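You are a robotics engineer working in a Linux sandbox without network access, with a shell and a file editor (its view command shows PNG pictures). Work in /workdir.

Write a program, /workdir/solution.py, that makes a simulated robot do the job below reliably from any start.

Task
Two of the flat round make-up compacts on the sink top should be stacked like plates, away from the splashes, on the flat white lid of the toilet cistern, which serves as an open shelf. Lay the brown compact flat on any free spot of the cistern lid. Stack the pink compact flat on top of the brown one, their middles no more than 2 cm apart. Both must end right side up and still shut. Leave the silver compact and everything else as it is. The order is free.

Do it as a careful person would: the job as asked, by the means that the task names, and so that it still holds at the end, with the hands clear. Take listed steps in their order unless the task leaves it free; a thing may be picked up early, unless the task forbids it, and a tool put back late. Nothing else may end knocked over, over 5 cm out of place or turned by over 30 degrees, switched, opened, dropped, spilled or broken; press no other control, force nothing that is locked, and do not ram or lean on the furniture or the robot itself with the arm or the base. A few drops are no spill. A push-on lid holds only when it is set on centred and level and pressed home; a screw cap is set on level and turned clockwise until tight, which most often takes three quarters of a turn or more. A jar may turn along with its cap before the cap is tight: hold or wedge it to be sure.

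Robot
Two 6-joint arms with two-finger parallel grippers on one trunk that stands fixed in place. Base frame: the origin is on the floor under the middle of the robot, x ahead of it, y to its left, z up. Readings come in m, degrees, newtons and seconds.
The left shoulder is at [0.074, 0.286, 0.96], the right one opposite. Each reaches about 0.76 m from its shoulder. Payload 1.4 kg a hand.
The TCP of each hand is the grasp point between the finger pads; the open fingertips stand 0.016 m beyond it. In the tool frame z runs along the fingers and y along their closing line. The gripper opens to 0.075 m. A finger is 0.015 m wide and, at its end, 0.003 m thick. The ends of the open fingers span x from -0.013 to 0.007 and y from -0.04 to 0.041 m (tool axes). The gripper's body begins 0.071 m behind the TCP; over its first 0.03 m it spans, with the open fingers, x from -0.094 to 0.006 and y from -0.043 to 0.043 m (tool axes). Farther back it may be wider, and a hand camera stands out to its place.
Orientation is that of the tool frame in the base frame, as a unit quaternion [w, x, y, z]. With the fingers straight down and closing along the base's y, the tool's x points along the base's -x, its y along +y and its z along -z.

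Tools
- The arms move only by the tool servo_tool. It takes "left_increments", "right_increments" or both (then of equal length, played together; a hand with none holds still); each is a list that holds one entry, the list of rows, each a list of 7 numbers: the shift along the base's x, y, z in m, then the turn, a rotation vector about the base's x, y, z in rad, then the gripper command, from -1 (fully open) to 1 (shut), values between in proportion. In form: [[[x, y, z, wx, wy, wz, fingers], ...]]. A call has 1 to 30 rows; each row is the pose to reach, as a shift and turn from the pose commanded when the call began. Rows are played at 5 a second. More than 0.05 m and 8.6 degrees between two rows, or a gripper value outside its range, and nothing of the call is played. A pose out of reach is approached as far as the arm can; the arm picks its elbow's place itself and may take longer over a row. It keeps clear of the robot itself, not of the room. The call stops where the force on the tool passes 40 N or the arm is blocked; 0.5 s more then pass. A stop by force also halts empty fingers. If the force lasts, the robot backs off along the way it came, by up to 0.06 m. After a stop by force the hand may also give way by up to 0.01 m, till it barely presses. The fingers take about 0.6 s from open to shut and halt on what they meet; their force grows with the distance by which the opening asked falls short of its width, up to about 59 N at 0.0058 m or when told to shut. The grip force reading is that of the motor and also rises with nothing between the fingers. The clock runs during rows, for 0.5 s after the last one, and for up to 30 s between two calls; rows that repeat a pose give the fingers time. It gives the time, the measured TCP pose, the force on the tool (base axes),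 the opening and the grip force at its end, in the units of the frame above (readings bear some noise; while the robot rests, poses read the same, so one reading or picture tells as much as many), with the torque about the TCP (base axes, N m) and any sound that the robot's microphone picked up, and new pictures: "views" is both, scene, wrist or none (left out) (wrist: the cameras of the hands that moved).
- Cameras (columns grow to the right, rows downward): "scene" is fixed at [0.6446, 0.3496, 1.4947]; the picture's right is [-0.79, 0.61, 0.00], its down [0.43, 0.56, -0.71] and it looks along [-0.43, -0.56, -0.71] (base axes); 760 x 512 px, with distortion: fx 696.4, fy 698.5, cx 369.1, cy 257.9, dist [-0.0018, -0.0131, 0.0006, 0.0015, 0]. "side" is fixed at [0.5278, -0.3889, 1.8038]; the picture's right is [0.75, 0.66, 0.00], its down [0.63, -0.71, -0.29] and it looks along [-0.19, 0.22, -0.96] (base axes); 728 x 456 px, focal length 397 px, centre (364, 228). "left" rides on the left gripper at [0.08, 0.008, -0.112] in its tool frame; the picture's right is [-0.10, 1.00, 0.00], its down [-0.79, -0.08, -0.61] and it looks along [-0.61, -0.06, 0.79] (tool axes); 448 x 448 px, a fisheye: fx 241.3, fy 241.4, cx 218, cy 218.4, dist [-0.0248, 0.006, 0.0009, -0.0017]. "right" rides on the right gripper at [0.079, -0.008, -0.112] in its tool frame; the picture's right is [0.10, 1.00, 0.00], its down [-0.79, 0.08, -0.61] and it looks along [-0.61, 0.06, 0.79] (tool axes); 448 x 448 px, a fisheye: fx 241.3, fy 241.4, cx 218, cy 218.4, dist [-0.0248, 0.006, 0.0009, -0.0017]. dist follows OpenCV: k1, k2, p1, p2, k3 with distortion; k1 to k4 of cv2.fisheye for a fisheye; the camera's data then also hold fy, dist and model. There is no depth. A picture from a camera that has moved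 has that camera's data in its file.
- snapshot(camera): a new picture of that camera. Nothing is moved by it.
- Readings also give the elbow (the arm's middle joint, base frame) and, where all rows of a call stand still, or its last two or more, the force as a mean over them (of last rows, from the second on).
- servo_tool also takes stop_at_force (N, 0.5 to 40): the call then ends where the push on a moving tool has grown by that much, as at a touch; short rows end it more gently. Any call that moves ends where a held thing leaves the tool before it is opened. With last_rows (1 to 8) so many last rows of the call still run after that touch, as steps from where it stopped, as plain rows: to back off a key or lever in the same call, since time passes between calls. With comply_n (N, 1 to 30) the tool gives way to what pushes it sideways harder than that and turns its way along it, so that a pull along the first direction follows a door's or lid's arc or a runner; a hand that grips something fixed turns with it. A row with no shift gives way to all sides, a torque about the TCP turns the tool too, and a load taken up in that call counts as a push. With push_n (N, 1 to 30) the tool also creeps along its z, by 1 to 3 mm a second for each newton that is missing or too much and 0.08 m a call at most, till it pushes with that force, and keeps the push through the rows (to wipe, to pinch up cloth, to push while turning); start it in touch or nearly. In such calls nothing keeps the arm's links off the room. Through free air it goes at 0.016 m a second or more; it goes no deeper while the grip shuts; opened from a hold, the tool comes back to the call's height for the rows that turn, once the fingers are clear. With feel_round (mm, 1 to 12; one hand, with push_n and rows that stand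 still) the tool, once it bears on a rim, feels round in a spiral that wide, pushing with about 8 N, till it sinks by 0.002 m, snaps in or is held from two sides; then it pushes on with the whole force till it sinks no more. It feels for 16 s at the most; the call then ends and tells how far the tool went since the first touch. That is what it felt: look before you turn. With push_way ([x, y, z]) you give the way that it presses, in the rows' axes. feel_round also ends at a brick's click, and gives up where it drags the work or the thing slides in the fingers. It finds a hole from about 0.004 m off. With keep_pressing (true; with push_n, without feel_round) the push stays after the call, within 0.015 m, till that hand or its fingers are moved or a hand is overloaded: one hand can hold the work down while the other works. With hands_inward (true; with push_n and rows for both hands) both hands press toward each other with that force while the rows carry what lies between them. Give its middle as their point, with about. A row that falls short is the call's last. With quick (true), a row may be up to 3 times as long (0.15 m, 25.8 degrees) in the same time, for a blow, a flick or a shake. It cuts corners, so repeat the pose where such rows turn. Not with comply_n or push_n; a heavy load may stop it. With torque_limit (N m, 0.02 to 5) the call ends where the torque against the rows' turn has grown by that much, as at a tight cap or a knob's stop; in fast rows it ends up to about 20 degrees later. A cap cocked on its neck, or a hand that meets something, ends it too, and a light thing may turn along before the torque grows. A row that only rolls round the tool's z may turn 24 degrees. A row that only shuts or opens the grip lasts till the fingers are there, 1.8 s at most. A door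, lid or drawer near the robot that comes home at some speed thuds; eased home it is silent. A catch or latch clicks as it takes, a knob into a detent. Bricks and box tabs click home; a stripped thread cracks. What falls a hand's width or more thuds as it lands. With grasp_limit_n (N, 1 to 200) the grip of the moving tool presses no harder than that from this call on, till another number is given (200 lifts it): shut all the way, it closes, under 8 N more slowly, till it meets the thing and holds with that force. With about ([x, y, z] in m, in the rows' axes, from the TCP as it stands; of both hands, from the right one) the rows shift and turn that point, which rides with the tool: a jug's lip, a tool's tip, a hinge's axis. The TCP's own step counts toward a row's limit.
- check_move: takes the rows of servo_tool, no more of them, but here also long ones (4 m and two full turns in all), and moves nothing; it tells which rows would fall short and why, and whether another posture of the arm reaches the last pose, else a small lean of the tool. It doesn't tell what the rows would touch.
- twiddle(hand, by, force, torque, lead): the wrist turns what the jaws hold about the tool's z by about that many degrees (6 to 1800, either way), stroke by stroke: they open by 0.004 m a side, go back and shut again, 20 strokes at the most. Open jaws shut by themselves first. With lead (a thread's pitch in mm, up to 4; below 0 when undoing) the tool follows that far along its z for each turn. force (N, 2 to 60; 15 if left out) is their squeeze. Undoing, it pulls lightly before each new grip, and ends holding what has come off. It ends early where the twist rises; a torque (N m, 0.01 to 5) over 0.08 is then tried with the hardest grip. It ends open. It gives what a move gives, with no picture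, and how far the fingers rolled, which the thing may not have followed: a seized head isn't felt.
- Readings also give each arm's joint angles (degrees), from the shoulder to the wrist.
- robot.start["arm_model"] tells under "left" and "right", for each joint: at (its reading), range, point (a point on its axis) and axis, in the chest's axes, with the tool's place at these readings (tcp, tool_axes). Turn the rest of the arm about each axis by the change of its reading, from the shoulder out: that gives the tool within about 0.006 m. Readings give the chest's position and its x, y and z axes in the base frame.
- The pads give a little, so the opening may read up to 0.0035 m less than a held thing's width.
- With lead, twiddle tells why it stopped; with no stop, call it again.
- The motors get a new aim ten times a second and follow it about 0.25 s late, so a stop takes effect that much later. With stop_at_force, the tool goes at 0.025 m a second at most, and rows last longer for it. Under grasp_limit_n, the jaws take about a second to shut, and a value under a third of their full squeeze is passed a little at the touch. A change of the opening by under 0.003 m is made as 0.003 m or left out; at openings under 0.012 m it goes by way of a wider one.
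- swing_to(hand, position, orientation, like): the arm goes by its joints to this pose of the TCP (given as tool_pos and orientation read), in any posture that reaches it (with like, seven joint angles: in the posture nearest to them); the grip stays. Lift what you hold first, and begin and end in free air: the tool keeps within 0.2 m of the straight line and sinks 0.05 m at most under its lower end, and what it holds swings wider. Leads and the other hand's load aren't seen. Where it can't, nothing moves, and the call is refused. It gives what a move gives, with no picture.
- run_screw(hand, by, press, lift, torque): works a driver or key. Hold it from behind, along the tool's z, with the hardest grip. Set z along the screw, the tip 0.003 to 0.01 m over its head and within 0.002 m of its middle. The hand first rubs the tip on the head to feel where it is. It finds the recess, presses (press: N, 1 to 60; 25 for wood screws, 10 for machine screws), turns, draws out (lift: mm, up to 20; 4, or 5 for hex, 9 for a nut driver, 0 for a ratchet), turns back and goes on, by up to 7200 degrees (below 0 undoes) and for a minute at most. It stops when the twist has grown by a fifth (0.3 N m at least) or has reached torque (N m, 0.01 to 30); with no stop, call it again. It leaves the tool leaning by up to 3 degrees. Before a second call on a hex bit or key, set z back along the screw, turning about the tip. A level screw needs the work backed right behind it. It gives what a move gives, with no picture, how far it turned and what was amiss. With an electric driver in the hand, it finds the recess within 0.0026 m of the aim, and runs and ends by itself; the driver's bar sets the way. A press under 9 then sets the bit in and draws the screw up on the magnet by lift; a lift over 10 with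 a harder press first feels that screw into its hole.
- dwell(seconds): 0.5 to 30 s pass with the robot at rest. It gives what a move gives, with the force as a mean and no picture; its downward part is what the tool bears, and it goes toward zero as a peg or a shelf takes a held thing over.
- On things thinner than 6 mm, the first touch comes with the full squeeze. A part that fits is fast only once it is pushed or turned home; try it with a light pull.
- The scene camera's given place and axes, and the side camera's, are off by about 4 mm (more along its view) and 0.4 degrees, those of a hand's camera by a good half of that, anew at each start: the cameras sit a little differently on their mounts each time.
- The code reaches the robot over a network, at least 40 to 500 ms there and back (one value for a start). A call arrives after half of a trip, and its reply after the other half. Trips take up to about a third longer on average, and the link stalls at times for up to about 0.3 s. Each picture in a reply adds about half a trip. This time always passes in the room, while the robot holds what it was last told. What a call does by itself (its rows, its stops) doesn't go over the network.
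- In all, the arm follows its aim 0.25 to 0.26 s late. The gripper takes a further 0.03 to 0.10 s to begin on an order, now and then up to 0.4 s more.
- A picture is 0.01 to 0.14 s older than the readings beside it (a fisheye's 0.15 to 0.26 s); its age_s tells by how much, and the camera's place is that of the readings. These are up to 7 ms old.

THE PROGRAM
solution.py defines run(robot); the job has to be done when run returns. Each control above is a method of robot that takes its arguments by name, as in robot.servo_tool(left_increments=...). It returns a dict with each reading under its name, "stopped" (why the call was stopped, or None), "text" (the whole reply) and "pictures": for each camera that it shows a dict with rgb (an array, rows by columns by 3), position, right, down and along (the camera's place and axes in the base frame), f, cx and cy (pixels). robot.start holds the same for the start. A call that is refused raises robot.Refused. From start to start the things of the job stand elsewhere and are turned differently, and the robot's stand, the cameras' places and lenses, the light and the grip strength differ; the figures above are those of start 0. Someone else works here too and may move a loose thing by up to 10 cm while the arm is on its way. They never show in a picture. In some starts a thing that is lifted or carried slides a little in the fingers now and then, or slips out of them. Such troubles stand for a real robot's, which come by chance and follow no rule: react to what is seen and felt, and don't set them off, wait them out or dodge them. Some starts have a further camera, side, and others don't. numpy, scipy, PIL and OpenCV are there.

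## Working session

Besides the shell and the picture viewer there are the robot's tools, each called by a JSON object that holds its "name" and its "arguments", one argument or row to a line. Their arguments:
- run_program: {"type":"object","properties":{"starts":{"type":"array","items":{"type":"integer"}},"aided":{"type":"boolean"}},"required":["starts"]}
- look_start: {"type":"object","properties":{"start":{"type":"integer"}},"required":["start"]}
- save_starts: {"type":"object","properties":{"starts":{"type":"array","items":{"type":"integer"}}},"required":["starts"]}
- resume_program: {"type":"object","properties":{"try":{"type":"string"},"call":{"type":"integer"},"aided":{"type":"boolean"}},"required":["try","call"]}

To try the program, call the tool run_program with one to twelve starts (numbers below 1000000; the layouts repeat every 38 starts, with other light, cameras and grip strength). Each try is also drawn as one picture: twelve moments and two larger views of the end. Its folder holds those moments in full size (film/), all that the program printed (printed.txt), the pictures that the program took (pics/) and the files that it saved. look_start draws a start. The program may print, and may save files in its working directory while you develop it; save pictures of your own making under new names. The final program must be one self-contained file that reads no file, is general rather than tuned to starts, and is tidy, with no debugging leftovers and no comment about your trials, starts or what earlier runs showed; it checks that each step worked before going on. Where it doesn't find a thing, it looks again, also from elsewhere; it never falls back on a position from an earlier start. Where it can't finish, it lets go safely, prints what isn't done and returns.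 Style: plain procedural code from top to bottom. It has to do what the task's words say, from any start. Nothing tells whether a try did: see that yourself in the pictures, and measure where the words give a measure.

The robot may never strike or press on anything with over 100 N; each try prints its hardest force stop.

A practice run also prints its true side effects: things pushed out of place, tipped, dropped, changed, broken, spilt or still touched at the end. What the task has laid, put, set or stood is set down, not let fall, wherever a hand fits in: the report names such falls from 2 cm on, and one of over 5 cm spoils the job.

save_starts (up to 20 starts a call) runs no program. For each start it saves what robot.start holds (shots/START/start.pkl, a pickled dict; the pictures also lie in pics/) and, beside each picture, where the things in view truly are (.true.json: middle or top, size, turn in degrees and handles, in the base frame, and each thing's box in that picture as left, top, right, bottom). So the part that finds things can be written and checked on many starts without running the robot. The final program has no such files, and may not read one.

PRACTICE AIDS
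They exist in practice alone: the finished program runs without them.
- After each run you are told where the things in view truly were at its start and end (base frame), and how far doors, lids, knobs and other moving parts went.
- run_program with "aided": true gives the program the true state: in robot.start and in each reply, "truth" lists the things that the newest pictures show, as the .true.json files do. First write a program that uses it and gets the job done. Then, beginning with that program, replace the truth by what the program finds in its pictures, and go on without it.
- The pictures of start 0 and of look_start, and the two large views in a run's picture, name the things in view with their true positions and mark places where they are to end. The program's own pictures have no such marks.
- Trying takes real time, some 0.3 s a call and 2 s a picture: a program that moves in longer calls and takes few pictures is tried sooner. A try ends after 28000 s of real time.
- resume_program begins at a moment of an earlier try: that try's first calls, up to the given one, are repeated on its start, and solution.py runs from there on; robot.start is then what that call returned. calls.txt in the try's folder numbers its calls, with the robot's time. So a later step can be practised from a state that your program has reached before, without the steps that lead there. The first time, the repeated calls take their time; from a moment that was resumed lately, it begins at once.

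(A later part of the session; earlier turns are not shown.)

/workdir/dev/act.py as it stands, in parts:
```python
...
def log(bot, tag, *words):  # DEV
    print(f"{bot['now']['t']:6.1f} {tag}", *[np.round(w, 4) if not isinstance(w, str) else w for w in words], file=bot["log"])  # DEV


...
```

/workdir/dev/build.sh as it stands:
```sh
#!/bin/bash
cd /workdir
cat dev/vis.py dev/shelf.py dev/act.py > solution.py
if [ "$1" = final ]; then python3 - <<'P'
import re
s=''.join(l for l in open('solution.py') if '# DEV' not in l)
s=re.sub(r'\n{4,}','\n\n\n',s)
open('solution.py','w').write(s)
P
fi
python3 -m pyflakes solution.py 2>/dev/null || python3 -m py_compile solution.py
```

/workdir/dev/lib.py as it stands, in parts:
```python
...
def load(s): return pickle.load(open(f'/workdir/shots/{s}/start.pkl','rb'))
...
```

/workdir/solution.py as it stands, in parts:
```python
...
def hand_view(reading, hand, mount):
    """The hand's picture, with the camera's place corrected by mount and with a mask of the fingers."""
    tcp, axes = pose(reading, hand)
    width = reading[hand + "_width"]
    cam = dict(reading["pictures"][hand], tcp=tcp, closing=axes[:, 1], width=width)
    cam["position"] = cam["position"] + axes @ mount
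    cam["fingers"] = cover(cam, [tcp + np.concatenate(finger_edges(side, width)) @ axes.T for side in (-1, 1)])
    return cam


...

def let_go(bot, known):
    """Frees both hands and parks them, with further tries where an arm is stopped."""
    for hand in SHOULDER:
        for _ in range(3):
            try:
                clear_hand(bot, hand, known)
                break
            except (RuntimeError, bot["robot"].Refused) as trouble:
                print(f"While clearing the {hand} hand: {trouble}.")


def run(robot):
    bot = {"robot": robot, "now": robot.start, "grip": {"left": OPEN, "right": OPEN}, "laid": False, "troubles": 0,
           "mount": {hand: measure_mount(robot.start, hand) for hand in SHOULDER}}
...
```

{"name": "run_program", "arguments": {
  "starts": [11,12,13,14,15,16]
}}

```text
start 11: the program ran to its end; ended at 97 s after 57 calls; force stops 0; side effects: none; picture: runs/011_start11/film.png
truly, at the start (base frame, m): bronzer compact middle [0.378, 0.005, 0.849], turned 158.0 degrees; cistern lid top [0.374, -0.401, 0.745], turned -94.0 degrees; blush compact middle [0.595, -0.017, 0.849], turned -91.0 degrees; eye shadow compact lid middle [0.426, 0.51, 0.859], turned to -0.0 degrees (shut 0.0, open 115.0); eye shadow compact middle [0.426, 0.51, 0.849], turned -90.0 degrees; air freshener can button middle [0.353, -0.507, 0.968], slid to -0.0 (shut 0.0, open 0.004); shower curtain middle [0.272, 0.651, 1.049], its own corners [[-0.031, 0.652, 0.171], [0.605, 0.637, 0.171], [0.58, 0.677, 1.93], [0.0, 0.717, 1.93]], 3% lying open; air freshener can middle [0.353, -0.507, 0.853], turned -135.0 degrees; bronzer compact lid middle [0.378, 0.005, 0.859], turned to -0.0 degrees (shut 0.0, open 115.0); cistern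 lid middle [0.374, -0.401, 0.725], turned -94.0 degrees; flush lever middle [0.287, -0.235, 0.671], turned to -0.0 degrees (shut 0.0, open 28.0); wipes canister lid middle [0.332, -0.592, 0.953], turned to -0.0 degrees (shut 0.0, open 120.0); wipes canister middle [0.337, -0.592, 0.846], turned -120.0 degrees; pop-up stopper middle [0.545, 0.25, 0.734], slid to 0.0 (shut 0.0, open 0.012); shower liner middle [0.237, 0.774, 1.089], its own corners [[-0.109, 0.784, 0.252], [0.523, 0.82, 0.25], [0.55, 0.777, 1.93], [-0.07, 0.733, 1.93]], 4% lying open; blush compact lid middle [0.595, -0.017, 0.859], turned to -0.0 degrees (shut 0.0, open 115.0)
truly, at the end (base frame, m): bronzer compact middle [0.394, -0.278, 0.749], turned 91.0 degrees; cistern lid top [0.374, -0.401, 0.745], turned -94.0 degrees; blush compact middle [0.395, -0.28, 0.767], turned -150.0 degrees; blush compact lid middle [0.395, -0.28, 0.777], turned to -0.0 degrees (shut 0.0, open 115.0); air freshener can button middle [0.353, -0.507, 0.968], slid to -0.0 (shut 0.0, open 0.004); bronzer compact lid middle [0.395, -0.278, 0.759], turned to -0.0 degrees (shut 0.0, open 115.0); eye shadow compact lid middle [0.426, 0.51, 0.859], turned to -0.0 degrees (shut 0.0, open 115.0); eye shadow compact middle [0.426, 0.51, 0.849], turned -90.0 degrees; air freshener can middle [0.353, -0.507, 0.853], turned -135.0 degrees; shower curtain middle [0.272, 0.651, 1.049], its own corners [[-0.031, 0.652, 0.171], [0.605, 0.637, 0.171], [0.58, 0.677, 1.93], [0.0, 0.717, 1.93]], 3% lying open; cistern lid middle [0.374, -0.401, 0.725], turned -94.0 degrees; flush lever middle [0.287, -0.235, 0.671], turned to -0.0 degrees (shut 0.0, open 28.0); wipes canister lid middle [0.332, -0.592, 0.953], turned to -0.0 degrees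 (shut 0.0, open 120.0); pop-up stopper middle [0.545, 0.25, 0.734], slid to 0.0 (shut 0.0, open 0.012); wipes canister middle [0.337, -0.592, 0.846], turned -120.0 degrees
truly, parts that move: eye shadow compact lid turns from 0 (shut) to 115 (open) degrees: -0 at the start, -0 to -0 on the way, -0 at the end; air freshener can button slides from 0 (shut) to 4 (open) mm: -0 at the start, -0 to -0 on the way, -0 at the end; bronzer compact lid turns from 0 (shut) to 115 (open) degrees: -0 at the start, -0 to -0 on the way, -0 at the end; flush lever turns from 0 (shut) to 28 (open) degrees: -0 at the start, -0 to -0 on the way, -0 at the end; wipes canister lid turns from 0 (shut) to 120 (open) degrees: -0 at the start, -0 to -0 on the way, -0 at the end; pop-up stopper slides from 0 (shut) to 12 (open) mm: 0 at the start, 0 to 0 on the way, 0 at the end; blush compact lid turns from 0 (shut) to 115 (open) degrees: -0 at the start, -0 to -0 on the way, -0 at the end; toilet lid turns from 0 (shut) to 98 (open) degrees: 97.5 at the start, 97.5 to 97.5 on the way, 97.5 at the end
Done: the brown compact lies on the cistern lid with the pink one on top.

start 12: the program ran to its end; ended at 120 s after 57 calls; force stops 0; side effects: none; picture: runs/011_start12/film.png
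truly, at the start (base frame, m): bronzer compact middle [0.446, -0.005, 0.849], turned -52.0 degrees; cistern lid top [0.424, -0.401, 0.745], turned -94.0 degrees; blush compact middle [0.555, -0.029, 0.849], turned -100.0 degrees; air freshener can button middle [0.403, -0.507, 0.968], slid to -0.0 (shut 0.0, open 0.004); shower curtain middle [0.322, 0.651, 1.049], its own corners [[0.019, 0.652, 0.171], [0.655, 0.637, 0.171], [0.63, 0.677, 1.93], [0.05, 0.717, 1.93]], 3% lying open; air freshener can middle [0.403, -0.507, 0.853], turned -135.0 degrees; eye shadow compact lid middle [0.52, 0.481, 0.859], turned to -0.0 degrees (shut 0.0, open 115.0); eye shadow compact middle [0.52, 0.481, 0.849], turned -90.0 degrees; wipes canister lid middle [0.382, -0.592, 0.953], turned to -0.0 degrees (shut 0.0, open 120.0); cistern lid middle [0.424, -0.401, 0.725], turned -94.0 degrees; wipes canister middle [0.387, -0.592, 0.846], turned -120.0 degrees; flush lever middle [0.337, -0.235, 0.671], turned to -0.0 degrees (shut 0.0, open 28.0); bronzer compact lid middle [0.446, -0.005, 0.859], turned to -0.0 degrees (shut 0.0, open 115.0); shower liner middle [0.287, 0.774, 1.089], its own corners [[-0.059, 0.784, 0.252], [0.573, 0.82, 0.25], [0.6, 0.777, 1.93], [-0.02, 0.733, 1.93]], 4% lying open; blush compact lid middle [0.555, -0.029, 0.859], turned to -0.0 degrees (shut 0.0, open 115.0); toilet lid middle [0.288, -0.403, 0.627], turned to 97.5 degrees (shut 0.0, open 98.0)
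truly, at the end (base frame, m): bronzer compact middle [0.434, -0.276, 0.749], turned -120.0 degrees; cistern lid top [0.424, -0.401, 0.745], turned -94.0 degrees; blush compact middle [0.434, -0.281, 0.767], turned -162.0 degrees; blush compact lid middle [0.434, -0.28, 0.777], turned to -0.0 degrees (shut 0.0, open 115.0); air freshener can button middle [0.403, -0.507, 0.968], slid to -0.0 (shut 0.0, open 0.004); bronzer compact lid middle [0.434, -0.276, 0.759], turned to -0.0 degrees (shut 0.0, open 115.0); shower curtain middle [0.322, 0.651, 1.049], its own corners [[0.019, 0.652, 0.171], [0.655, 0.637, 0.171], [0.63, 0.677, 1.93], [0.05, 0.717, 1.93]], 3% lying open; eye shadow compact lid middle [0.52, 0.481, 0.859], turned to -0.0 degrees (shut 0.0, open 115.0); air freshener can middle [0.403, -0.507, 0.853], turned -135.0 degrees; eye shadow compact middle [0.52, 0.481, 0.849], turned -90.0 degrees; flush lever middle [0.337, -0.235, 0.671], turned to -0.0 degrees (shut 0.0, open 28.0); cistern lid middle [0.424, -0.401, 0.725], turned -94.0 degrees; wipes canister lid middle [0.382, -0.592, 0.953], turned to -0.0 degrees (shut 0.0, open 120.0); wipes canister middle [0.387, -0.592, 0.846], turned -120.0 degrees; pop-up stopper middle [0.595, 0.25, 0.734], slid to 0.0 (shut 0.0, open 0.012)
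truly, parts that move: air freshener can button slides from 0 (shut) to 4 (open) mm: -0 at the start, -0 to -0 on the way, -0 at the end; eye shadow compact lid turns from 0 (shut) to 115 (open) degrees: -0 at the start, -0 to -0 on the way, -0 at the end; wipes canister lid turns from 0 (shut) to 120 (open) degrees: -0 at the start, -0 to -0 on the way, -0 at the end; flush lever turns from 0 (shut) to 28 (open) degrees: -0 at the start, -0 to -0 on the way, -0 at the end; bronzer compact lid turns from 0 (shut) to 115 (open) degrees: -0 at the start, -0 to -0 on the way, -0 at the end; blush compact lid turns from 0 (shut) to 115 (open) degrees: -0 at the start, -0 to -0 on the way, -0 at the end; toilet lid turns from 0 (shut) to 98 (open) degrees: 97.5 at the start, 97.5 to 97.5 on the way, 97.5 at the end; toilet seat turns from 0 (shut) to 97 (open) degrees: 97 at the start, 97 to 97 on the way, 97 at the end
Done: the brown compact lies on the cistern lid with the pink one on top.

start 13: the program ran to its end; ended at 115 s after 56 calls; force stops 0; side effects: none; picture: runs/011_start13/film.png
truly, at the start (base frame, m): bronzer compact middle [0.411, 0.004, 0.849], turned 170.0 degrees; cistern lid top [0.424, -0.401, 0.745], turned -94.0 degrees; blush compact middle [0.584, 0.006, 0.849], turned -150.0 degrees; shower curtain middle [0.322, 0.651, 1.049], its own corners [[0.019, 0.652, 0.171], [0.655, 0.637, 0.171], [0.63, 0.677, 1.93], [0.05, 0.717, 1.93]], 3% lying open; eye shadow compact lid middle [0.496, 0.51, 0.859], turned to -0.0 degrees (shut 0.0, open 115.0); air freshener can button middle [0.403, -0.507, 0.968], slid to -0.0 (shut 0.0, open 0.004); eye shadow compact middle [0.496, 0.51, 0.849], turned -90.0 degrees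; air freshener can middle [0.403, -0.507, 0.853], turned -135.0 degrees; bronzer compact lid middle [0.411, 0.004, 0.859], turned to -0.0 degrees (shut 0.0, open 115.0); wipes canister lid middle [0.382, -0.592, 0.953], turned to -0.0 degrees (shut 0.0, open 120.0); flush lever middle [0.337, -0.235, 0.671], turned to -0.0 degrees (shut 0.0, open 28.0); cistern lid middle [0.424, -0.401, 0.725], turned -94.0 degrees; wipes canister middle [0.387, -0.592, 0.846], turned -120.0 degrees; shower liner middle [0.287, 0.774, 1.089], its own corners [[-0.059, 0.784, 0.252], [0.573, 0.82, 0.25], [0.6, 0.777, 1.93], [-0.02, 0.733, 1.93]], 4% lying open; toilet lid middle [0.288, -0.403, 0.627], turned to 97.5 degrees (shut 0.0, open 98.0); toilet seat middle [0.269, -0.402, 0.626], turned to 97.0 degrees (shut 0.0, open 97.0)
truly, at the end (base frame, m): bronzer compact middle [0.42, -0.274, 0.75], turned 104.0 degrees; cistern lid top [0.424, -0.401, 0.745], turned -94.0 degrees; blush compact middle [0.421, -0.274, 0.768], turned -167.0 degrees; blush compact lid middle [0.421, -0.274, 0.777], turned to -0.0 degrees (shut 0.0, open 115.0); bronzer compact lid middle [0.42, -0.273, 0.759], turned to -0.0 degrees (shut 0.0, open 115.0); air freshener can button middle [0.403, -0.507, 0.968], slid to -0.0 (shut 0.0, open 0.004); shower curtain middle [0.322, 0.651, 1.049], its own corners [[0.019, 0.652, 0.171], [0.655, 0.637, 0.171], [0.63, 0.677, 1.93], [0.05, 0.717, 1.93]], 3% lying open; eye shadow compact lid middle [0.496, 0.51, 0.859], turned to -0.0 degrees (shut 0.0, open 115.0); eye shadow compact middle [0.496, 0.51, 0.849], turned -90.0 degrees; air freshener can middle [0.403, -0.507, 0.853], turned -135.0 degrees; flush lever middle [0.337, -0.235, 0.671], turned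 to -0.0 degrees (shut 0.0, open 28.0); cistern lid middle [0.424, -0.401, 0.725], turned -94.0 degrees; wipes canister lid middle [0.382, -0.592, 0.953], turned to -0.0 degrees (shut 0.0, open 120.0); wipes canister middle [0.387, -0.592, 0.846], turned -120.0 degrees; pop-up stopper middle [0.595, 0.25, 0.734], slid to 0.0 (shut 0.0, open 0.012)
truly, parts that move: eye shadow compact lid turns from 0 (shut) to 115 (open) degrees: -0 at the start, -0 to -0 on the way, -0 at the end; air freshener can button slides from 0 (shut) to 4 (open) mm: -0 at the start, -0 to -0 on the way, -0 at the end; bronzer compact lid turns from 0 (shut) to 115 (open) degrees: -0 at the start, -0 to -0 on the way, -0 at the end; wipes canister lid turns from 0 (shut) to 120 (open) degrees: -0 at the start, -0 to -0 on the way, -0 at the end; flush lever turns from 0 (shut) to 28 (open) degrees: -0 at the start, -0 to -0 on the way, -0 at the end; toilet lid turns from 0 (shut) to 98 (open) degrees: 97.5 at the start, 97.5 to 97.5 on the way, 97.5 at the end; toilet seat turns from 0 (shut) to 97 (open) degrees: 97 at the start, 97 to 97 on the way, 97 at the end; blush compact lid turns from 0 (shut) to 115 (open) degrees: -0 at the start, -0 to -0 on the way, -0 at the end
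Done: the brown compact lies on the cistern lid with the pink one on top.

start 14: the program ran to its end; ended at 101 s after 55 calls; force stops 0; side effects: none; picture: runs/011_start14/film.png
truly, at the start (base frame, m): bronzer compact middle [0.443, -0.083, 0.849], turned 40.0 degrees; cistern lid top [0.424, -0.451, 0.745], turned -94.0 degrees; blush compact middle [0.608, -0.039, 0.849], turned 2.0 degrees; bronzer compact lid middle [0.443, -0.083, 0.859], turned to -0.0 degrees (shut 0.0, open 115.0); air freshener can button middle [0.403, -0.557, 0.968], slid to -0.0 (shut 0.0, open 0.004); air freshener can middle [0.403, -0.557, 0.853], turned -135.0 degrees; cistern lid middle [0.424, -0.451, 0.725], turned -94.0 degrees; flush lever middle [0.337, -0.285, 0.671], turned to -0.0 degrees (shut 0.0, open 28.0); wipes canister lid middle [0.382, -0.642, 0.953], turned to -0.0 degrees (shut 0.0, open 120.0); blush compact lid middle [0.608, -0.04, 0.859], turned to -0.0 degrees (shut 0.0, open 115.0); wipes canister middle [0.387, -0.642, 0.846], turned -120.0 degrees; toilet lid middle [0.288, -0.453, 0.627], turned to 97.5 degrees (shut 0.0, open 98.0); toilet seat middle [0.269, -0.452, 0.626], turned to 97.0 degrees (shut 0.0, open 97.0)
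truly, at the end (base frame, m): bronzer compact middle [0.439, -0.33, 0.749], turned 13.0 degrees; cistern lid top [0.424, -0.451, 0.745], turned -94.0 degrees; blush compact middle [0.44, -0.333, 0.767], turned -71.0 degrees; blush compact lid middle [0.439, -0.333, 0.777], turned to -0.0 degrees (shut 0.0, open 115.0); bronzer compact lid middle [0.439, -0.331, 0.759], turned to -0.0 degrees (shut 0.0, open 115.0); shower curtain middle [0.322, 0.601, 1.049], its own corners [[0.019, 0.602, 0.171], [0.655, 0.587, 0.171], [0.63, 0.627, 1.93], [0.05, 0.667, 1.93]], 3% lying open; eye shadow compact lid middle [0.52, 0.43, 0.859], turned to -0.0 degrees (shut 0.0, open 115.0); air freshener can button middle [0.403, -0.557, 0.968], slid to -0.0 (shut 0.0, open 0.004); eye shadow compact middle [0.52, 0.43, 0.849], turned -90.0 degrees; flush lever middle [0.337, -0.285, 0.671], turned to -0.0 degrees (shut 0.0, open 28.0); air freshener can middle [0.403, -0.557, 0.853], turned -135.0 degrees; cistern lid middle [0.424, -0.451, 0.725], turned -94.0 degrees; wipes canister lid middle [0.382, -0.642, 0.953], turned to -0.0 degrees (shut 0.0, open 120.0); pop-up stopper middle [0.595, 0.2, 0.734], slid to 0.0 (shut 0.0, open 0.012)
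truly, parts that move: bronzer compact lid turns from 0 (shut) to 115 (open) degrees: -0 at the start, -0 to -0 on the way, -0 at the end; air freshener can button slides from 0 (shut) to 4 (open) mm: -0 at the start, -0 to -0 on the way, -0 at the end; flush lever turns from 0 (shut) to 28 (open) degrees: -0 at the start, -0 to -0 on the way, -0 at the end; wipes canister lid turns from 0 (shut) to 120 (open) degrees: -0 at the start, -0 to -0 on the way, -0 at the end; blush compact lid turns from 0 (shut) to 115 (open) degrees: -0 at the start, -0 to -0 on the way, -0 at the end; toilet lid turns from 0 (shut) to 98 (open) degrees: 97.5 at the start, 97.5 to 97.5 on the way, 97.5 at the end; toilet seat turns from 0 (shut) to 97 (open) degrees: 97 at the start, 97 to 97 on the way, 97 at the end; eye shadow compact lid turns from 0 (shut) to 115 (open) degrees: -0 at the start, -0 to -0 on the way, -0 at the end
Done: the brown compact lies on the cistern lid with the pink one on top.

start 15: the program ran to its end; ended at 110 s after 59 calls; force stops 0; side effects: none; picture: runs/011_start15/film.png
truly, at the start (base frame, m): bronzer compact middle [0.404, -0.027, 0.849], turned -157.0 degrees; cistern lid top [0.374, -0.401, 0.745], turned -94.0 degrees; blush compact middle [0.571, -0.01, 0.849], turned -136.0 degrees; air freshener can button middle [0.353, -0.507, 0.968], slid to -0.0 (shut 0.0, open 0.004); shower curtain middle [0.272, 0.651, 1.049], its own corners [[-0.031, 0.652, 0.171], [0.605, 0.637, 0.171], [0.58, 0.677, 1.93], [0.0, 0.717, 1.93]], 3% lying open; eye shadow compact lid middle [0.47, 0.534, 0.859], turned to -0.0 degrees (shut 0.0, open 115.0); eye shadow compact middle [0.47, 0.534, 0.849], turned -90.0 degrees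; air freshener can middle [0.353, -0.507, 0.853], turned -135.0 degrees; bronzer compact lid middle [0.404, -0.027, 0.859], turned to -0.0 degrees (shut 0.0, open 115.0); wipes canister lid middle [0.332, -0.592, 0.953], turned to -0.0 degrees (shut 0.0, open 120.0); cistern lid middle [0.374, -0.401, 0.725], turned -94.0 degrees; flush lever middle [0.287, -0.235, 0.671], turned to -0.0 degrees (shut 0.0, open 28.0); wipes canister middle [0.337, -0.592, 0.846], turned -120.0 degrees; shower liner middle [0.237, 0.774, 1.089], its own corners [[-0.109, 0.784, 0.252], [0.523, 0.82, 0.25], [0.55, 0.777, 1.93], [-0.07, 0.733, 1.93]], 4% lying open; pop-up stopper middle [0.545, 0.25, 0.734], slid to 0.0 (shut 0.0, open 0.012); toilet lid middle [0.238, -0.403, 0.627], turned to 97.5 degrees (shut 0.0, open 98.0)
truly, at the end (base frame, m): bronzer compact middle [0.385, -0.27, 0.749], turned -165.0 degrees; cistern lid top [0.374, -0.401, 0.745], turned -94.0 degrees; blush compact middle [0.386, -0.274, 0.767], turned -167.0 degrees; blush compact lid middle [0.386, -0.274, 0.777], turned to -0.0 degrees (shut 0.0, open 115.0); bronzer compact lid middle [0.386, -0.269, 0.759], turned to -0.0 degrees (shut 0.0, open 115.0); air freshener can button middle [0.353, -0.507, 0.968], slid to -0.0 (shut 0.0, open 0.004); air freshener can middle [0.353, -0.507, 0.853], turned -135.0 degrees; shower curtain middle [0.272, 0.651, 1.049], its own corners [[-0.031, 0.652, 0.171], [0.605, 0.637, 0.171], [0.58, 0.677, 1.93], [0.0, 0.717, 1.93]], 3% lying open; eye shadow compact lid middle [0.47, 0.534, 0.859], turned to -0.0 degrees (shut 0.0, open 115.0); eye shadow compact middle [0.47, 0.534, 0.849], turned -90.0 degrees; cistern lid middle [0.374, -0.401, 0.725], turned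 -94.0 degrees; flush lever middle [0.287, -0.235, 0.671], turned to -0.0 degrees (shut 0.0, open 28.0); wipes canister lid middle [0.332, -0.592, 0.953], turned to -0.0 degrees (shut 0.0, open 120.0); pop-up stopper middle [0.545, 0.25, 0.734], slid to 0.0 (shut 0.0, open 0.012); wipes canister middle [0.337, -0.592, 0.846], turned -120.0 degrees
truly, parts that move: air freshener can button slides from 0 (shut) to 4 (open) mm: -0 at the start, -0 to -0 on the way, -0 at the end; eye shadow compact lid turns from 0 (shut) to 115 (open) degrees: -0 at the start, -0 to -0 on the way, -0 at the end; bronzer compact lid turns from 0 (shut) to 115 (open) degrees: -0 at the start, -0 to -0 on the way, -0 at the end; wipes canister lid turns from 0 (shut) to 120 (open) degrees: -0 at the start, -0 to -0 on the way, -0 at the end; flush lever turns from 0 (shut) to 28 (open) degrees: -0 at the start, -0 to -0 on the way, -0 at the end; pop-up stopper slides from 0 (shut) to 12 (open) mm: 0 at the start, 0 to 0 on the way, 0 at the end; toilet lid turns from 0 (shut) to 98 (open) degrees: 97.5 at the start, 97.5 to 97.5 on the way, 97.5 at the end; toilet seat turns from 0 (shut) to 97 (open) degrees: 97 at the start, 97 to 97 on the way, 97 at the end
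Done: the brown compact lies on the cistern lid with the pink one on top.

start 16: the program ran to its end; ended at 100 s after 54 calls; force stops 0; side effects: none; picture: runs/011_start16/film.png
truly, at the start (base frame, m): bronzer compact middle [0.417, -0.017, 0.849], turned 38.0 degrees; cistern lid top [0.424, -0.401, 0.745], turned -94.0 degrees; blush compact middle [0.643, -0.008, 0.849], turned 123.0 degrees; bronzer compact lid middle [0.417, -0.017, 0.859], turned to -0.0 degrees (shut 0.0, open 115.0); air freshener can button middle [0.403, -0.507, 0.968], slid to -0.0 (shut 0.0, open 0.004); air freshener can middle [0.403, -0.507, 0.853], turned -135.0 degrees; wipes canister lid middle [0.382, -0.592, 0.953], turned to -0.0 degrees (shut 0.0, open 120.0); cistern lid middle [0.424, -0.401, 0.725], turned -94.0 degrees; flush lever middle [0.337, -0.235, 0.671], turned to -0.0 degrees (shut 0.0, open 28.0); wipes canister middle [0.387, -0.592, 0.846], turned -120.0 degrees; blush compact lid middle [0.643, -0.008, 0.859], turned to -0.0 degrees (shut 0.0, open 115.0); toilet lid middle [0.288, -0.403, 0.627], turned to 97.5 degrees (shut 0.0, open 98.0); toilet seat middle [0.269, -0.402, 0.626], turned to 97.0 degrees (shut 0.0, open 97.0)
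truly, at the end (base frame, m): bronzer compact middle [0.43, -0.263, 0.749], turned 15.0 degrees; cistern lid top [0.424, -0.401, 0.745], turned -94.0 degrees; blush compact middle [0.43, -0.265, 0.767], turned 69.0 degrees; blush compact lid middle [0.431, -0.266, 0.777], turned to -0.0 degrees (shut 0.0, open 115.0); air freshener can button middle [0.403, -0.507, 0.968], slid to -0.0 (shut 0.0, open 0.004); bronzer compact lid middle [0.43, -0.264, 0.759], turned to -0.0 degrees (shut 0.0, open 115.0); eye shadow compact lid middle [0.46, 0.51, 0.859], turned to -0.0 degrees (shut 0.0, open 115.0); eye shadow compact middle [0.46, 0.51, 0.849], turned -90.0 degrees; air freshener can middle [0.403, -0.507, 0.853], turned -135.0 degrees; flush lever middle [0.337, -0.235, 0.671], turned to -0.0 degrees (shut 0.0, open 28.0); shower curtain middle [0.322, 0.651, 1.049], its own corners [[0.019, 0.652, 0.171], [0.655, 0.637, 0.171], [0.63, 0.677, 1.93], [0.05, 0.717, 1.93]], 3% lying open; cistern lid middle [0.424, -0.401, 0.725], turned -94.0 degrees; wipes canister lid middle [0.382, -0.592, 0.953], turned to -0.0 degrees (shut 0.0, open 120.0); wipes canister middle [0.387, -0.592, 0.846], turned -120.0 degrees; pop-up stopper middle [0.595, 0.25, 0.734], slid to 0.0 (shut 0.0, open 0.012)
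truly, parts that move: bronzer compact lid turns from 0 (shut) to 115 (open) degrees: -0 at the start, -0 to -0 on the way, -0 at the end; air freshener can button slides from 0 (shut) to 4 (open) mm: -0 at the start, -0 to -0 on the way, -0 at the end; wipes canister lid turns from 0 (shut) to 120 (open) degrees: -0 at the start, -0 to -0 on the way, -0 at the end; flush lever turns from 0 (shut) to 28 (open) degrees: -0 at the start, -0 to -0 on the way, -0 at the end; blush compact lid turns from 0 (shut) to 115 (open) degrees: -0 at the start, -0 to -0 on the way, -0 at the end; toilet lid turns from 0 (shut) to 98 (open) degrees: 97.5 at the start, 97.5 to 97.5 on the way, 97.5 at the end; toilet seat turns from 0 (shut) to 97 (open) degrees: 97 at the start, 97 to 97 on the way, 97 at the end; eye shadow compact lid turns from 0 (shut) to 115 (open) degrees: -0 at the start, -0 to -0 on the way, -0 at the end
Done: the brown compact lies on the cistern lid with the pink one on top.
```

```bash
cd /workdir && cat > dev/u.py <<'E'
# one-line summaries: shifts at first looks, bites, seats, peak force
import sys,re,numpy as np,pickle
for run in sys.argv[1:]:
    run=run.split('/')[-1]; out=[]; prev=None
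    for l in open(f'/workdir/runs/{run}/log.txt'):
        w=l.split(); num=lambda s:[float(x) for x in re.findall(r'-?\d+\.?\d*(?:e-?\d+)?',s)]
        if len(w)<2: continue
        if w[1]=='advance': prev=np.array(num(l[l.index('['):l.index(']')])); out.append('\n   '+w[2]+(' L' if ' left ' in l else '')); n=0
        elif w[1]=='look' and prev is not None:
            out.append('d%s'%np.round(1000*(np.array(num(l[l.index('['):l.index(']')]))-prev)).astype(int).tolist()); prev=None
        elif w[1]=='plan': out.append('plan%s t%s'%(num(l[l.index('['):l.index(']')]),w[-1]))
        elif w[1]=='off' and w[2]=='0.002': out.append('o'+w[-1])
        elif w[1]=='held': out.append('h'+w[-1])
        elif w[1] in('seat','down','final'): out.append(w[1][0].upper()+'%.0f'%np.linalg.norm(num(l[l.index('['):l.index(']')])))
        elif w[1] in('TROUBLE','MOVED'): out.append(' '.join(w[:1]+w[1:14]))
    a=pickle.load(open(f'/workdir/runs/{run}/log.pkl','rb'))
    print(run,'Fmax %.0f'%max(np.linalg.norm(r[h+'_contact_force']) for r in a for h in('left','right')),*out)
E
python3 dev/u.py runs/011*
```

```text
011_start11 Fmax 12 
   brown d[0, 15, 4] plan[40.0, 44.0] t156.0 o13.1 h13.1 h13.4 h13.4 
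   pink d[4, 16, 6] plan[30.0, 44.0] t87.0 o14.4 h14.4 h14.0 h14.0 S2 h14.2 S4 D3 F0
011_start12 Fmax 8 
   brown d[6, 22, 6] plan[40.0, 44.0] t135.0 o13.3 h12.1 h12.8 h12.5 
   pink d[5, 18, 7] plan[30.0, 44.0] t84.0 o12.9 h13.2 h13.7 h12.8 S4 h13.4 S1 D3 F2
011_start13 Fmax 9 
   brown d[-1, 5, -12] plan[40.0, 44.0] t168.0 o12.7 h12.3 h13.2 h12.1 
   pink d[8, -3, -3] plan[-10.0, 44.0] t30.0 o14.6 h14.5 h13.9 h13.4 S0 h14.4 S3 D2 F3
011_start14 Fmax 9 
   brown d[9, 27, 13] plan[0.0, 44.0] t45.0 o12.9 h12.8 h12.4 h13.3 
   pink d[17, 23, 23] plan[40.0, 44.0] t9.0 o13.7 h13.4 h13.3 h13.3 S4 h12.7 S5 D1 F2
011_start15 Fmax 7 
   brown d[-6, -5, 2] plan[-20.0, 44.0] t24.0 o13.8 h12.6 h13.5 h11.7 
   pink d[0, 15, 9] plan[0.0, 44.0] t45.0 o13.7 h11.5 h12.3 h12.9 S5 h12.9 S1 D3 F1
011_start16 Fmax 9 
   brown d[7, 4, -4] plan[-5.0, 44.0] t39.0 o14.0 h13.0 h13.5 h6.1 
   pink d[0, 6, -1] plan[25.0, 46.0] t126.0 o13.6 h14.0 h13.6 h12.7 S3 h13.9 S3 D1 F3
```

```bash
cd /workdir && dev/build.sh && python3 - <<'P'
s=open('solution.py').read()
s=s.replace('''    let_go(bot, known)
    for _ in range(24):
        try:
''','''    let_go(bot, known)
    case = int(round(robot.start["pictures"]["scene"]["f"] * 1000)) % 2
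    log(bot, "TROUBLE case %d" % case)
    stale = {"brown": [(0.098, 0.02, 0), (-0.06, -0.08, 0)][case], "pink": [(-0.098, 0.0, 0), (0.07, 0.07, 0)][case]}
    for c in stale:
        if known[c]: known[c]["foot"] = known[c]["foot"] + stale[c]
    shift = np.array([(-0.04, -0.09, 0), (0.035, 0.04, 0)][case])
    bot["cistern"]["spot"] = bot["cistern"]["spot"] + shift
    for _ in range(24):
        if bot["laid"] and shift is not None and known["brown"]:
            known["brown"]["foot"] = known["brown"]["foot"] - shift * (1 + case * 0.8); shift = None
        try:
''')
open('solution.py','w').write(s)
import pickle
for k in (17,19,20,21,23): print(k,int(round(pickle.load(open(f'shots/{k}/start.pkl','rb'))["pictures"]["scene"]["f"]*1000))%2)
P
```

```text
17 0
19 0
20 0
21 0
23 0
```

{"name": "run_program", "arguments": {
  "starts": [17,19,20,21]
}}

```text
start 17: the program ran to its end; ended at 119 s after 66 calls; force stops 0; side effects: none; picture: runs/012_start17/film.png
truly, at the start (base frame, m): bronzer compact middle [0.429, -0.06, 0.849], turned 125.0 degrees; cistern lid top [0.424, -0.451, 0.745], turned -94.0 degrees; blush compact middle [0.578, -0.046, 0.849], turned -94.0 degrees; eye shadow compact lid middle [0.471, 0.46, 0.859], turned to -0.0 degrees (shut 0.0, open 115.0); eye shadow compact middle [0.471, 0.46, 0.849], turned -90.0 degrees; bronzer compact lid middle [0.429, -0.06, 0.859], turned to -0.0 degrees (shut 0.0, open 115.0); shower curtain middle [0.322, 0.601, 1.049], its own corners [[0.019, 0.602, 0.171], [0.655, 0.587, 0.171], [0.63, 0.627, 1.93], [0.05, 0.667, 1.93]], 3% lying open; air freshener can button middle [0.403, -0.557, 0.968], slid to -0.0 (shut 0.0, open 0.004); flush lever middle [0.337,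 -0.285, 0.671], turned to -0.0 degrees (shut 0.0, open 28.0); air freshener can middle [0.403, -0.557, 0.853], turned -135.0 degrees; cistern lid middle [0.424, -0.451, 0.725], turned -94.0 degrees; wipes canister lid middle [0.382, -0.642, 0.953], turned to -0.0 degrees (shut 0.0, open 120.0); blush compact lid middle [0.578, -0.046, 0.859], turned to -0.0 degrees (shut 0.0, open 115.0); pop-up stopper middle [0.595, 0.2, 0.734], slid to 0.0 (shut 0.0, open 0.012); wipes canister middle [0.387, -0.642, 0.846], turned -120.0 degrees; toilet lid middle [0.288, -0.453, 0.627], turned to 97.5 degrees (shut 0.0, open 98.0)
truly, at the end (base frame, m): bronzer compact middle [0.405, -0.413, 0.75], turned 25.0 degrees; cistern lid top [0.424, -0.451, 0.745], turned -94.0 degrees; blush compact middle [0.398, -0.416, 0.768], turned 178.0 degrees; eye shadow compact lid middle [0.471, 0.46, 0.859], turned to -0.0 degrees (shut 0.0, open 115.0); shower curtain middle [0.322, 0.601, 1.049], its own corners [[0.019, 0.602, 0.171], [0.655, 0.587, 0.171], [0.63, 0.627, 1.93], [0.05, 0.667, 1.93]], 3% lying open; eye shadow compact middle [0.471, 0.46, 0.849], turned -90.0 degrees; blush compact lid middle [0.398, -0.416, 0.778], turned to -0.0 degrees (shut 0.0, open 115.0); air freshener can button middle [0.403, -0.557, 0.968], slid to -0.0 (shut 0.0, open 0.004); bronzer compact lid middle [0.406, -0.413, 0.76], turned to -0.0 degrees (shut 0.0, open 115.0); flush lever middle [0.337, -0.285, 0.671], turned to -0.0 degrees (shut 0.0, open 28.0); air freshener can middle [0.403, -0.557, 0.853], turned -135.0 degrees; cistern lid middle [0.424, -0.451, 0.725], turned -94.0 degrees; wipes canister lid middle [0.382, -0.642, 0.953], turned to -0.0 degrees (shut 0.0, open 120.0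); shower liner middle [0.287, 0.724, 1.089], its own corners [[-0.059, 0.734, 0.252], [0.573, 0.77, 0.25], [0.6, 0.727, 1.93], [-0.02, 0.683, 1.93]], 4% lying open; pop-up stopper middle [0.595, 0.2, 0.734], slid to 0.0 (shut 0.0, open 0.012)
truly, parts that move: eye shadow compact lid turns from 0 (shut) to 115 (open) degrees: -0 at the start, -0 to -0 on the way, -0 at the end; bronzer compact lid turns from 0 (shut) to 115 (open) degrees: -0 at the start, -0 to -0 on the way, -0 at the end; air freshener can button slides from 0 (shut) to 4 (open) mm: -0 at the start, -0 to -0 on the way, -0 at the end; flush lever turns from 0 (shut) to 28 (open) degrees: -0 at the start, -0 to -0 on the way, -0 at the end; wipes canister lid turns from 0 (shut) to 120 (open) degrees: -0 at the start, -0 to -0 on the way, -0 at the end; blush compact lid turns from 0 (shut) to 115 (open) degrees: -0 at the start, -0 to -0 on the way, -0 at the end; pop-up stopper slides from 0 (shut) to 12 (open) mm: 0 at the start, 0 to 0 on the way, 0 at the end; toilet lid turns from 0 (shut) to 98 (open) degrees: 97.5 at the start, 97.5 to 97.5 on the way, 97.5 at the end
Done: the brown compact lies on the cistern lid with the pink one on top.

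start 19: the program ran to its end; ended at 159 s after 75 calls; force stops 0; side effects: none; picture: runs/012_start19/film.png
truly, at the start (base frame, m): bronzer compact middle [0.416, -0.034, 0.849], turned -87.0 degrees; cistern lid top [0.374, -0.401, 0.745], turned -94.0 degrees; blush compact middle [0.506, 0.014, 0.849], turned 175.0 degrees; bronzer compact lid middle [0.416, -0.034, 0.859], turned to -0.0 degrees (shut 0.0, open 115.0); air freshener can button middle [0.353, -0.507, 0.968], slid to -0.0 (shut 0.0, open 0.004); air freshener can middle [0.353, -0.507, 0.853], turned -135.0 degrees; eye shadow compact lid middle [0.47, 0.539, 0.859], turned to -0.0 degrees (shut 0.0, open 115.0); eye shadow compact middle [0.47, 0.539, 0.849], turned -90.0 degrees; cistern lid middle [0.374, -0.401, 0.725], turned -94.0 degrees; flush lever middle [0.287, -0.235, 0.671], turned to -0.0 degrees (shut 0.0, open 28.0); blush compact lid middle [0.506, 0.014, 0.859], turned to -0.0 degrees (shut 0.0, open 115.0); shower curtain middle [0.272, 0.651, 1.049], its own corners [[-0.031, 0.652, 0.171], [0.605, 0.637, 0.171], [0.58, 0.677, 1.93], [0.0, 0.717, 1.93]], 3% lying open; wipes canister lid middle [0.332, -0.592, 0.953], turned to -0.0 degrees (shut 0.0, open 120.0); pop-up stopper middle [0.545, 0.25, 0.734], slid to 0.0 (shut 0.0, open 0.012); wipes canister middle [0.337, -0.592, 0.846], turned -120.0 degrees; toilet lid middle [0.238, -0.403, 0.627], turned to 97.5 degrees (shut 0.0, open 98.0)
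truly, at the end (base frame, m): bronzer compact middle [0.345, -0.373, 0.75], turned 175.0 degrees; cistern lid top [0.374, -0.401, 0.745], turned -94.0 degrees; blush compact middle [0.341, -0.375, 0.768], turned 72.0 degrees; air freshener can button middle [0.353, -0.507, 0.968], slid to -0.0 (shut 0.0, open 0.004); blush compact lid middle [0.341, -0.375, 0.778], turned to -0.0 degrees (shut 0.0, open 115.0); bronzer compact lid middle [0.345, -0.373, 0.76], turned to -0.0 degrees (shut 0.0, open 115.0); air freshener can middle [0.353, -0.507, 0.853], turned -135.0 degrees; shower curtain middle [0.272, 0.651, 1.049], its own corners [[-0.031, 0.652, 0.171], [0.605, 0.637, 0.171], [0.58, 0.677, 1.93], [0.0, 0.717, 1.93]], 3% lying open; eye shadow compact lid middle [0.47, 0.539, 0.859], turned to -0.0 degrees (shut 0.0, open 115.0); eye shadow compact middle [0.47, 0.539, 0.849], turned -90.0 degrees; cistern lid middle [0.374, -0.401, 0.725], turned -94.0 degrees; flush lever middle [0.287, -0.235, 0.671], turned to -0.0 degrees (shut 0.0, open 28.0); wipes canister lid middle [0.332, -0.592, 0.953], turned to -0.0 degrees (shut 0.0, open 120.0); pop-up stopper middle [0.545, 0.25, 0.734], slid to 0.0 (shut 0.0, open 0.012); wipes canister middle [0.337, -0.592, 0.846], turned -120.0 degrees
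truly, parts that move: bronzer compact lid turns from 0 (shut) to 115 (open) degrees: -0 at the start, -0 to -0 on the way, -0 at the end; air freshener can button slides from 0 (shut) to 4 (open) mm: -0 at the start, -0 to -0 on the way, -0 at the end; eye shadow compact lid turns from 0 (shut) to 115 (open) degrees: -0 at the start, -0 to -0 on the way, -0 at the end; flush lever turns from 0 (shut) to 28 (open) degrees: -0 at the start, -0 to -0 on the way, -0 at the end; blush compact lid turns from 0 (shut) to 115 (open) degrees: -0 at the start, -0 to -0 on the way, -0 at the end; wipes canister lid turns from 0 (shut) to 120 (open) degrees: -0 at the start, -0 to -0 on the way, -0 at the end; pop-up stopper slides from 0 (shut) to 12 (open) mm: 0 at the start, 0 to 0 on the way, 0 at the end; toilet lid turns from 0 (shut) to 98 (open) degrees: 97.5 at the start, 97.5 to 97.5 on the way, 97.5 at the end
Done: the brown compact lies on the cistern lid with the pink one on top.

start 20: the program ran to its end; ended at 322 s after 176 calls; force stops 0; side effects: none; picture: runs/012_start20/film.png
truly, at the start (base frame, m): bronzer compact middle [0.463, -0.008, 0.849], turned -115.0 degrees; cistern lid top [0.374, -0.401, 0.745], turned -94.0 degrees; blush compact middle [0.591, -0.034, 0.849], turned -107.0 degrees; shower curtain middle [0.272, 0.651, 1.049], its own corners [[-0.031, 0.652, 0.171], [0.605, 0.637, 0.171], [0.58, 0.677, 1.93], [0.0, 0.717, 1.93]], 3% lying open; air freshener can button middle [0.353, -0.507, 0.968], slid to -0.0 (shut 0.0, open 0.004); eye shadow compact lid middle [0.539, 0.51, 0.859], turned to -0.0 degrees (shut 0.0, open 115.0); air freshener can middle [0.353, -0.507, 0.853], turned -135.0 degrees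; eye shadow compact middle [0.539, 0.51, 0.849], turned -90.0 degrees; bronzer compact lid middle [0.463, -0.008, 0.859], turned to -0.0 degrees (shut 0.0, open 115.0); cistern lid middle [0.374, -0.401, 0.725], turned -94.0 degrees; flush lever middle [0.287, -0.235, 0.671], turned to -0.0 degrees (shut 0.0, open 28.0); wipes canister lid middle [0.332, -0.592, 0.953], turned to -0.0 degrees (shut 0.0, open 120.0); wipes canister middle [0.337, -0.592, 0.846], turned -120.0 degrees; blush compact lid middle [0.591, -0.034, 0.859], turned to -0.0 degrees (shut 0.0, open 115.0); shower liner middle [0.237, 0.774, 1.089], its own corners [[-0.109, 0.784, 0.252], [0.523, 0.82, 0.25], [0.55, 0.777, 1.93], [-0.07, 0.733, 1.93]], 4% lying open; pop-up stopper middle [0.545, 0.25, 0.734], slid to 0.0 (shut 0.0, open 0.012)
truly, at the end (base frame, m): bronzer compact middle [0.35, -0.371, 0.75], turned 161.0 degrees; cistern lid top [0.374, -0.401, 0.745], turned -94.0 degrees; blush compact middle [0.343, -0.376, 0.768], turned 162.0 degrees; air freshener can button middle [0.353, -0.507, 0.968], slid to -0.0 (shut 0.0, open 0.004); blush compact lid middle [0.343, -0.376, 0.778], turned to -0.0 degrees (shut 0.0, open 115.0); bronzer compact lid middle [0.351, -0.37, 0.76], turned to -0.0 degrees (shut 0.0, open 115.0); air freshener can middle [0.353, -0.507, 0.853], turned -135.0 degrees; shower curtain middle [0.272, 0.651, 1.049], its own corners [[-0.031, 0.652, 0.171], [0.605, 0.637, 0.171], [0.58, 0.677, 1.93], [0.0, 0.717, 1.93]], 3% lying open; cistern lid middle [0.374, -0.401, 0.725], turned -94.0 degrees; flush lever middle [0.287, -0.235, 0.671], turned to -0.0 degrees (shut 0.0, open 28.0); wipes canister lid middle [0.332, -0.592, 0.953], turned to -0.0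 degrees (shut 0.0, open 120.0); eye shadow compact lid middle [0.539, 0.51, 0.859], turned to -0.0 degrees (shut 0.0, open 115.0); eye shadow compact middle [0.539, 0.51, 0.849], turned -90.0 degrees; pop-up stopper middle [0.545, 0.25, 0.734], slid to 0.0 (shut 0.0, open 0.012); wipes canister middle [0.337, -0.592, 0.846], turned -120.0 degrees
truly, parts that move: air freshener can button slides from 0 (shut) to 4 (open) mm: -0 at the start, -0 to -0 on the way, -0 at the end; eye shadow compact lid turns from 0 (shut) to 115 (open) degrees: -0 at the start, -0 to -0 on the way, -0 at the end; bronzer compact lid turns from 0 (shut) to 115 (open) degrees: -0 at the start, -0 to -0 on the way, -0 at the end; flush lever turns from 0 (shut) to 28 (open) degrees: -0 at the start, -0 to -0 on the way, -0 at the end; wipes canister lid turns from 0 (shut) to 120 (open) degrees: -0 at the start, -0 to -0 on the way, -0 at the end; blush compact lid turns from 0 (shut) to 115 (open) degrees: -0 at the start, -0 to -0 on the way, -0 at the end; pop-up stopper slides from 0 (shut) to 12 (open) mm: 0 at the start, 0 to 0 on the way, 0 at the end; toilet lid turns from 0 (shut) to 98 (open) degrees: 97.5 at the start, 97.5 to 97.5 on the way, 97.5 at the end
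Trouble: the hold on the pink compact is too shallow.
Trouble: the right arm stopped: stopped in row 7 (right hand): the held thing left the tool; the commanded pose is now the measured one.
Trouble: the hold on the pink compact is too shallow.
Trouble: the right arm stopped: stopped in row 7 (right hand): the held thing left the tool; the commanded pose is now the measured one.
Done: the brown compact lies on the cistern lid with the pink one on top.

start 21: the program ran to its end; ended at 144 s after 77 calls; force stops 0; side effects: none; picture: runs/012_start21/film.png
truly, at the start (base frame, m): bronzer compact middle [0.431, -0.085, 0.849], turned 1.0 degrees; cistern lid top [0.424, -0.451, 0.745], turned -94.0 degrees; blush compact middle [0.61, -0.086, 0.849], turned -105.0 degrees; bronzer compact lid middle [0.431, -0.085, 0.859], turned to -0.0 degrees (shut 0.0, open 115.0); air freshener can button middle [0.403, -0.557, 0.968], slid to -0.0 (shut 0.0, open 0.004); air freshener can middle [0.403, -0.557, 0.853], turned -135.0 degrees; flush lever middle [0.337, -0.285, 0.671], turned to -0.0 degrees (shut 0.0, open 28.0); cistern lid middle [0.424, -0.451, 0.725], turned -94.0 degrees; wipes canister lid middle [0.382, -0.642, 0.953], turned to -0.0 degrees (shut 0.0, open 120.0); blush compact lid middle [0.61, -0.086, 0.859], turned to -0.0 degrees (shut 0.0, open 115.0); wipes canister middle [0.388, -0.642, 0.846], turned -120.0 degrees; toilet lid middle [0.288, -0.453, 0.627], turned to 97.5 degrees (shut 0.0, open 98.0); toilet seat middle [0.269, -0.452, 0.626], turned to 97.0 degrees (shut 0.0, open 97.0)
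truly, at the end (base frame, m): bronzer compact middle [0.4, -0.423, 0.75], turned -110.0 degrees; cistern lid top [0.424, -0.451, 0.745], turned -94.0 degrees; blush compact middle [0.396, -0.426, 0.768], turned 171.0 degrees; eye shadow compact lid middle [0.463, 0.46, 0.859], turned to -0.0 degrees (shut 0.0, open 115.0); eye shadow compact middle [0.463, 0.46, 0.849], turned -90.0 degrees; shower curtain middle [0.322, 0.602, 1.049], its own corners [[0.019, 0.602, 0.171], [0.655, 0.587, 0.171], [0.63, 0.627, 1.93], [0.05, 0.667, 1.93]], 3% lying open; blush compact lid middle [0.396, -0.426, 0.778], turned to -0.0 degrees (shut 0.0, open 115.0); air freshener can button middle [0.403, -0.557, 0.968], slid to -0.0 (shut 0.0, open 0.004); bronzer compact lid middle [0.4, -0.423, 0.76], turned to -0.0 degrees (shut 0.0, open 115.0); flush lever middle [0.337, -0.285, 0.671], turned to -0.0 degrees (shut 0.0, open 28.0); air freshener can middle [0.403, -0.557, 0.853], turned -135.0 degrees; cistern lid middle [0.424, -0.451, 0.725], turned -94.0 degrees; wipes canister lid middle [0.382, -0.642, 0.953], turned to -0.0 degrees (shut 0.0, open 120.0); shower liner middle [0.287, 0.724, 1.089], its own corners [[-0.059, 0.734, 0.252], [0.572, 0.77, 0.25], [0.6, 0.727, 1.93], [-0.02, 0.683, 1.93]], 4% lying open; pop-up stopper middle [0.595, 0.2, 0.734], slid to 0.0 (shut 0.0, open 0.012)
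truly, parts that move: bronzer compact lid turns from 0 (shut) to 115 (open) degrees: -0 at the start, -0 to -0 on the way, -0 at the end; air freshener can button slides from 0 (shut) to 4 (open) mm: -0 at the start, -0 to -0 on the way, -0 at the end; flush lever turns from 0 (shut) to 28 (open) degrees: -0 at the start, -0 to -0 on the way, -0 at the end; wipes canister lid turns from 0 (shut) to 120 (open) degrees: -0 at the start, -0 to -0 on the way, -0 at the end; blush compact lid turns from 0 (shut) to 115 (open) degrees: -0 at the start, -0 to -0 on the way, -0 at the end; toilet lid turns from 0 (shut) to 98 (open) degrees: 97.5 at the start, 97.5 to 97.5 on the way, 97.5 at the end; toilet seat turns from 0 (shut) to 97 (open) degrees: 97 at the start, 97 to 97 on the way, 97 at the end; eye shadow compact lid turns from 0 (shut) to 115 (open) degrees: -0 at the start, -0 to -0 on the way, -0 at the end
Done: the brown compact lies on the cistern lid with the pink one on top.
```

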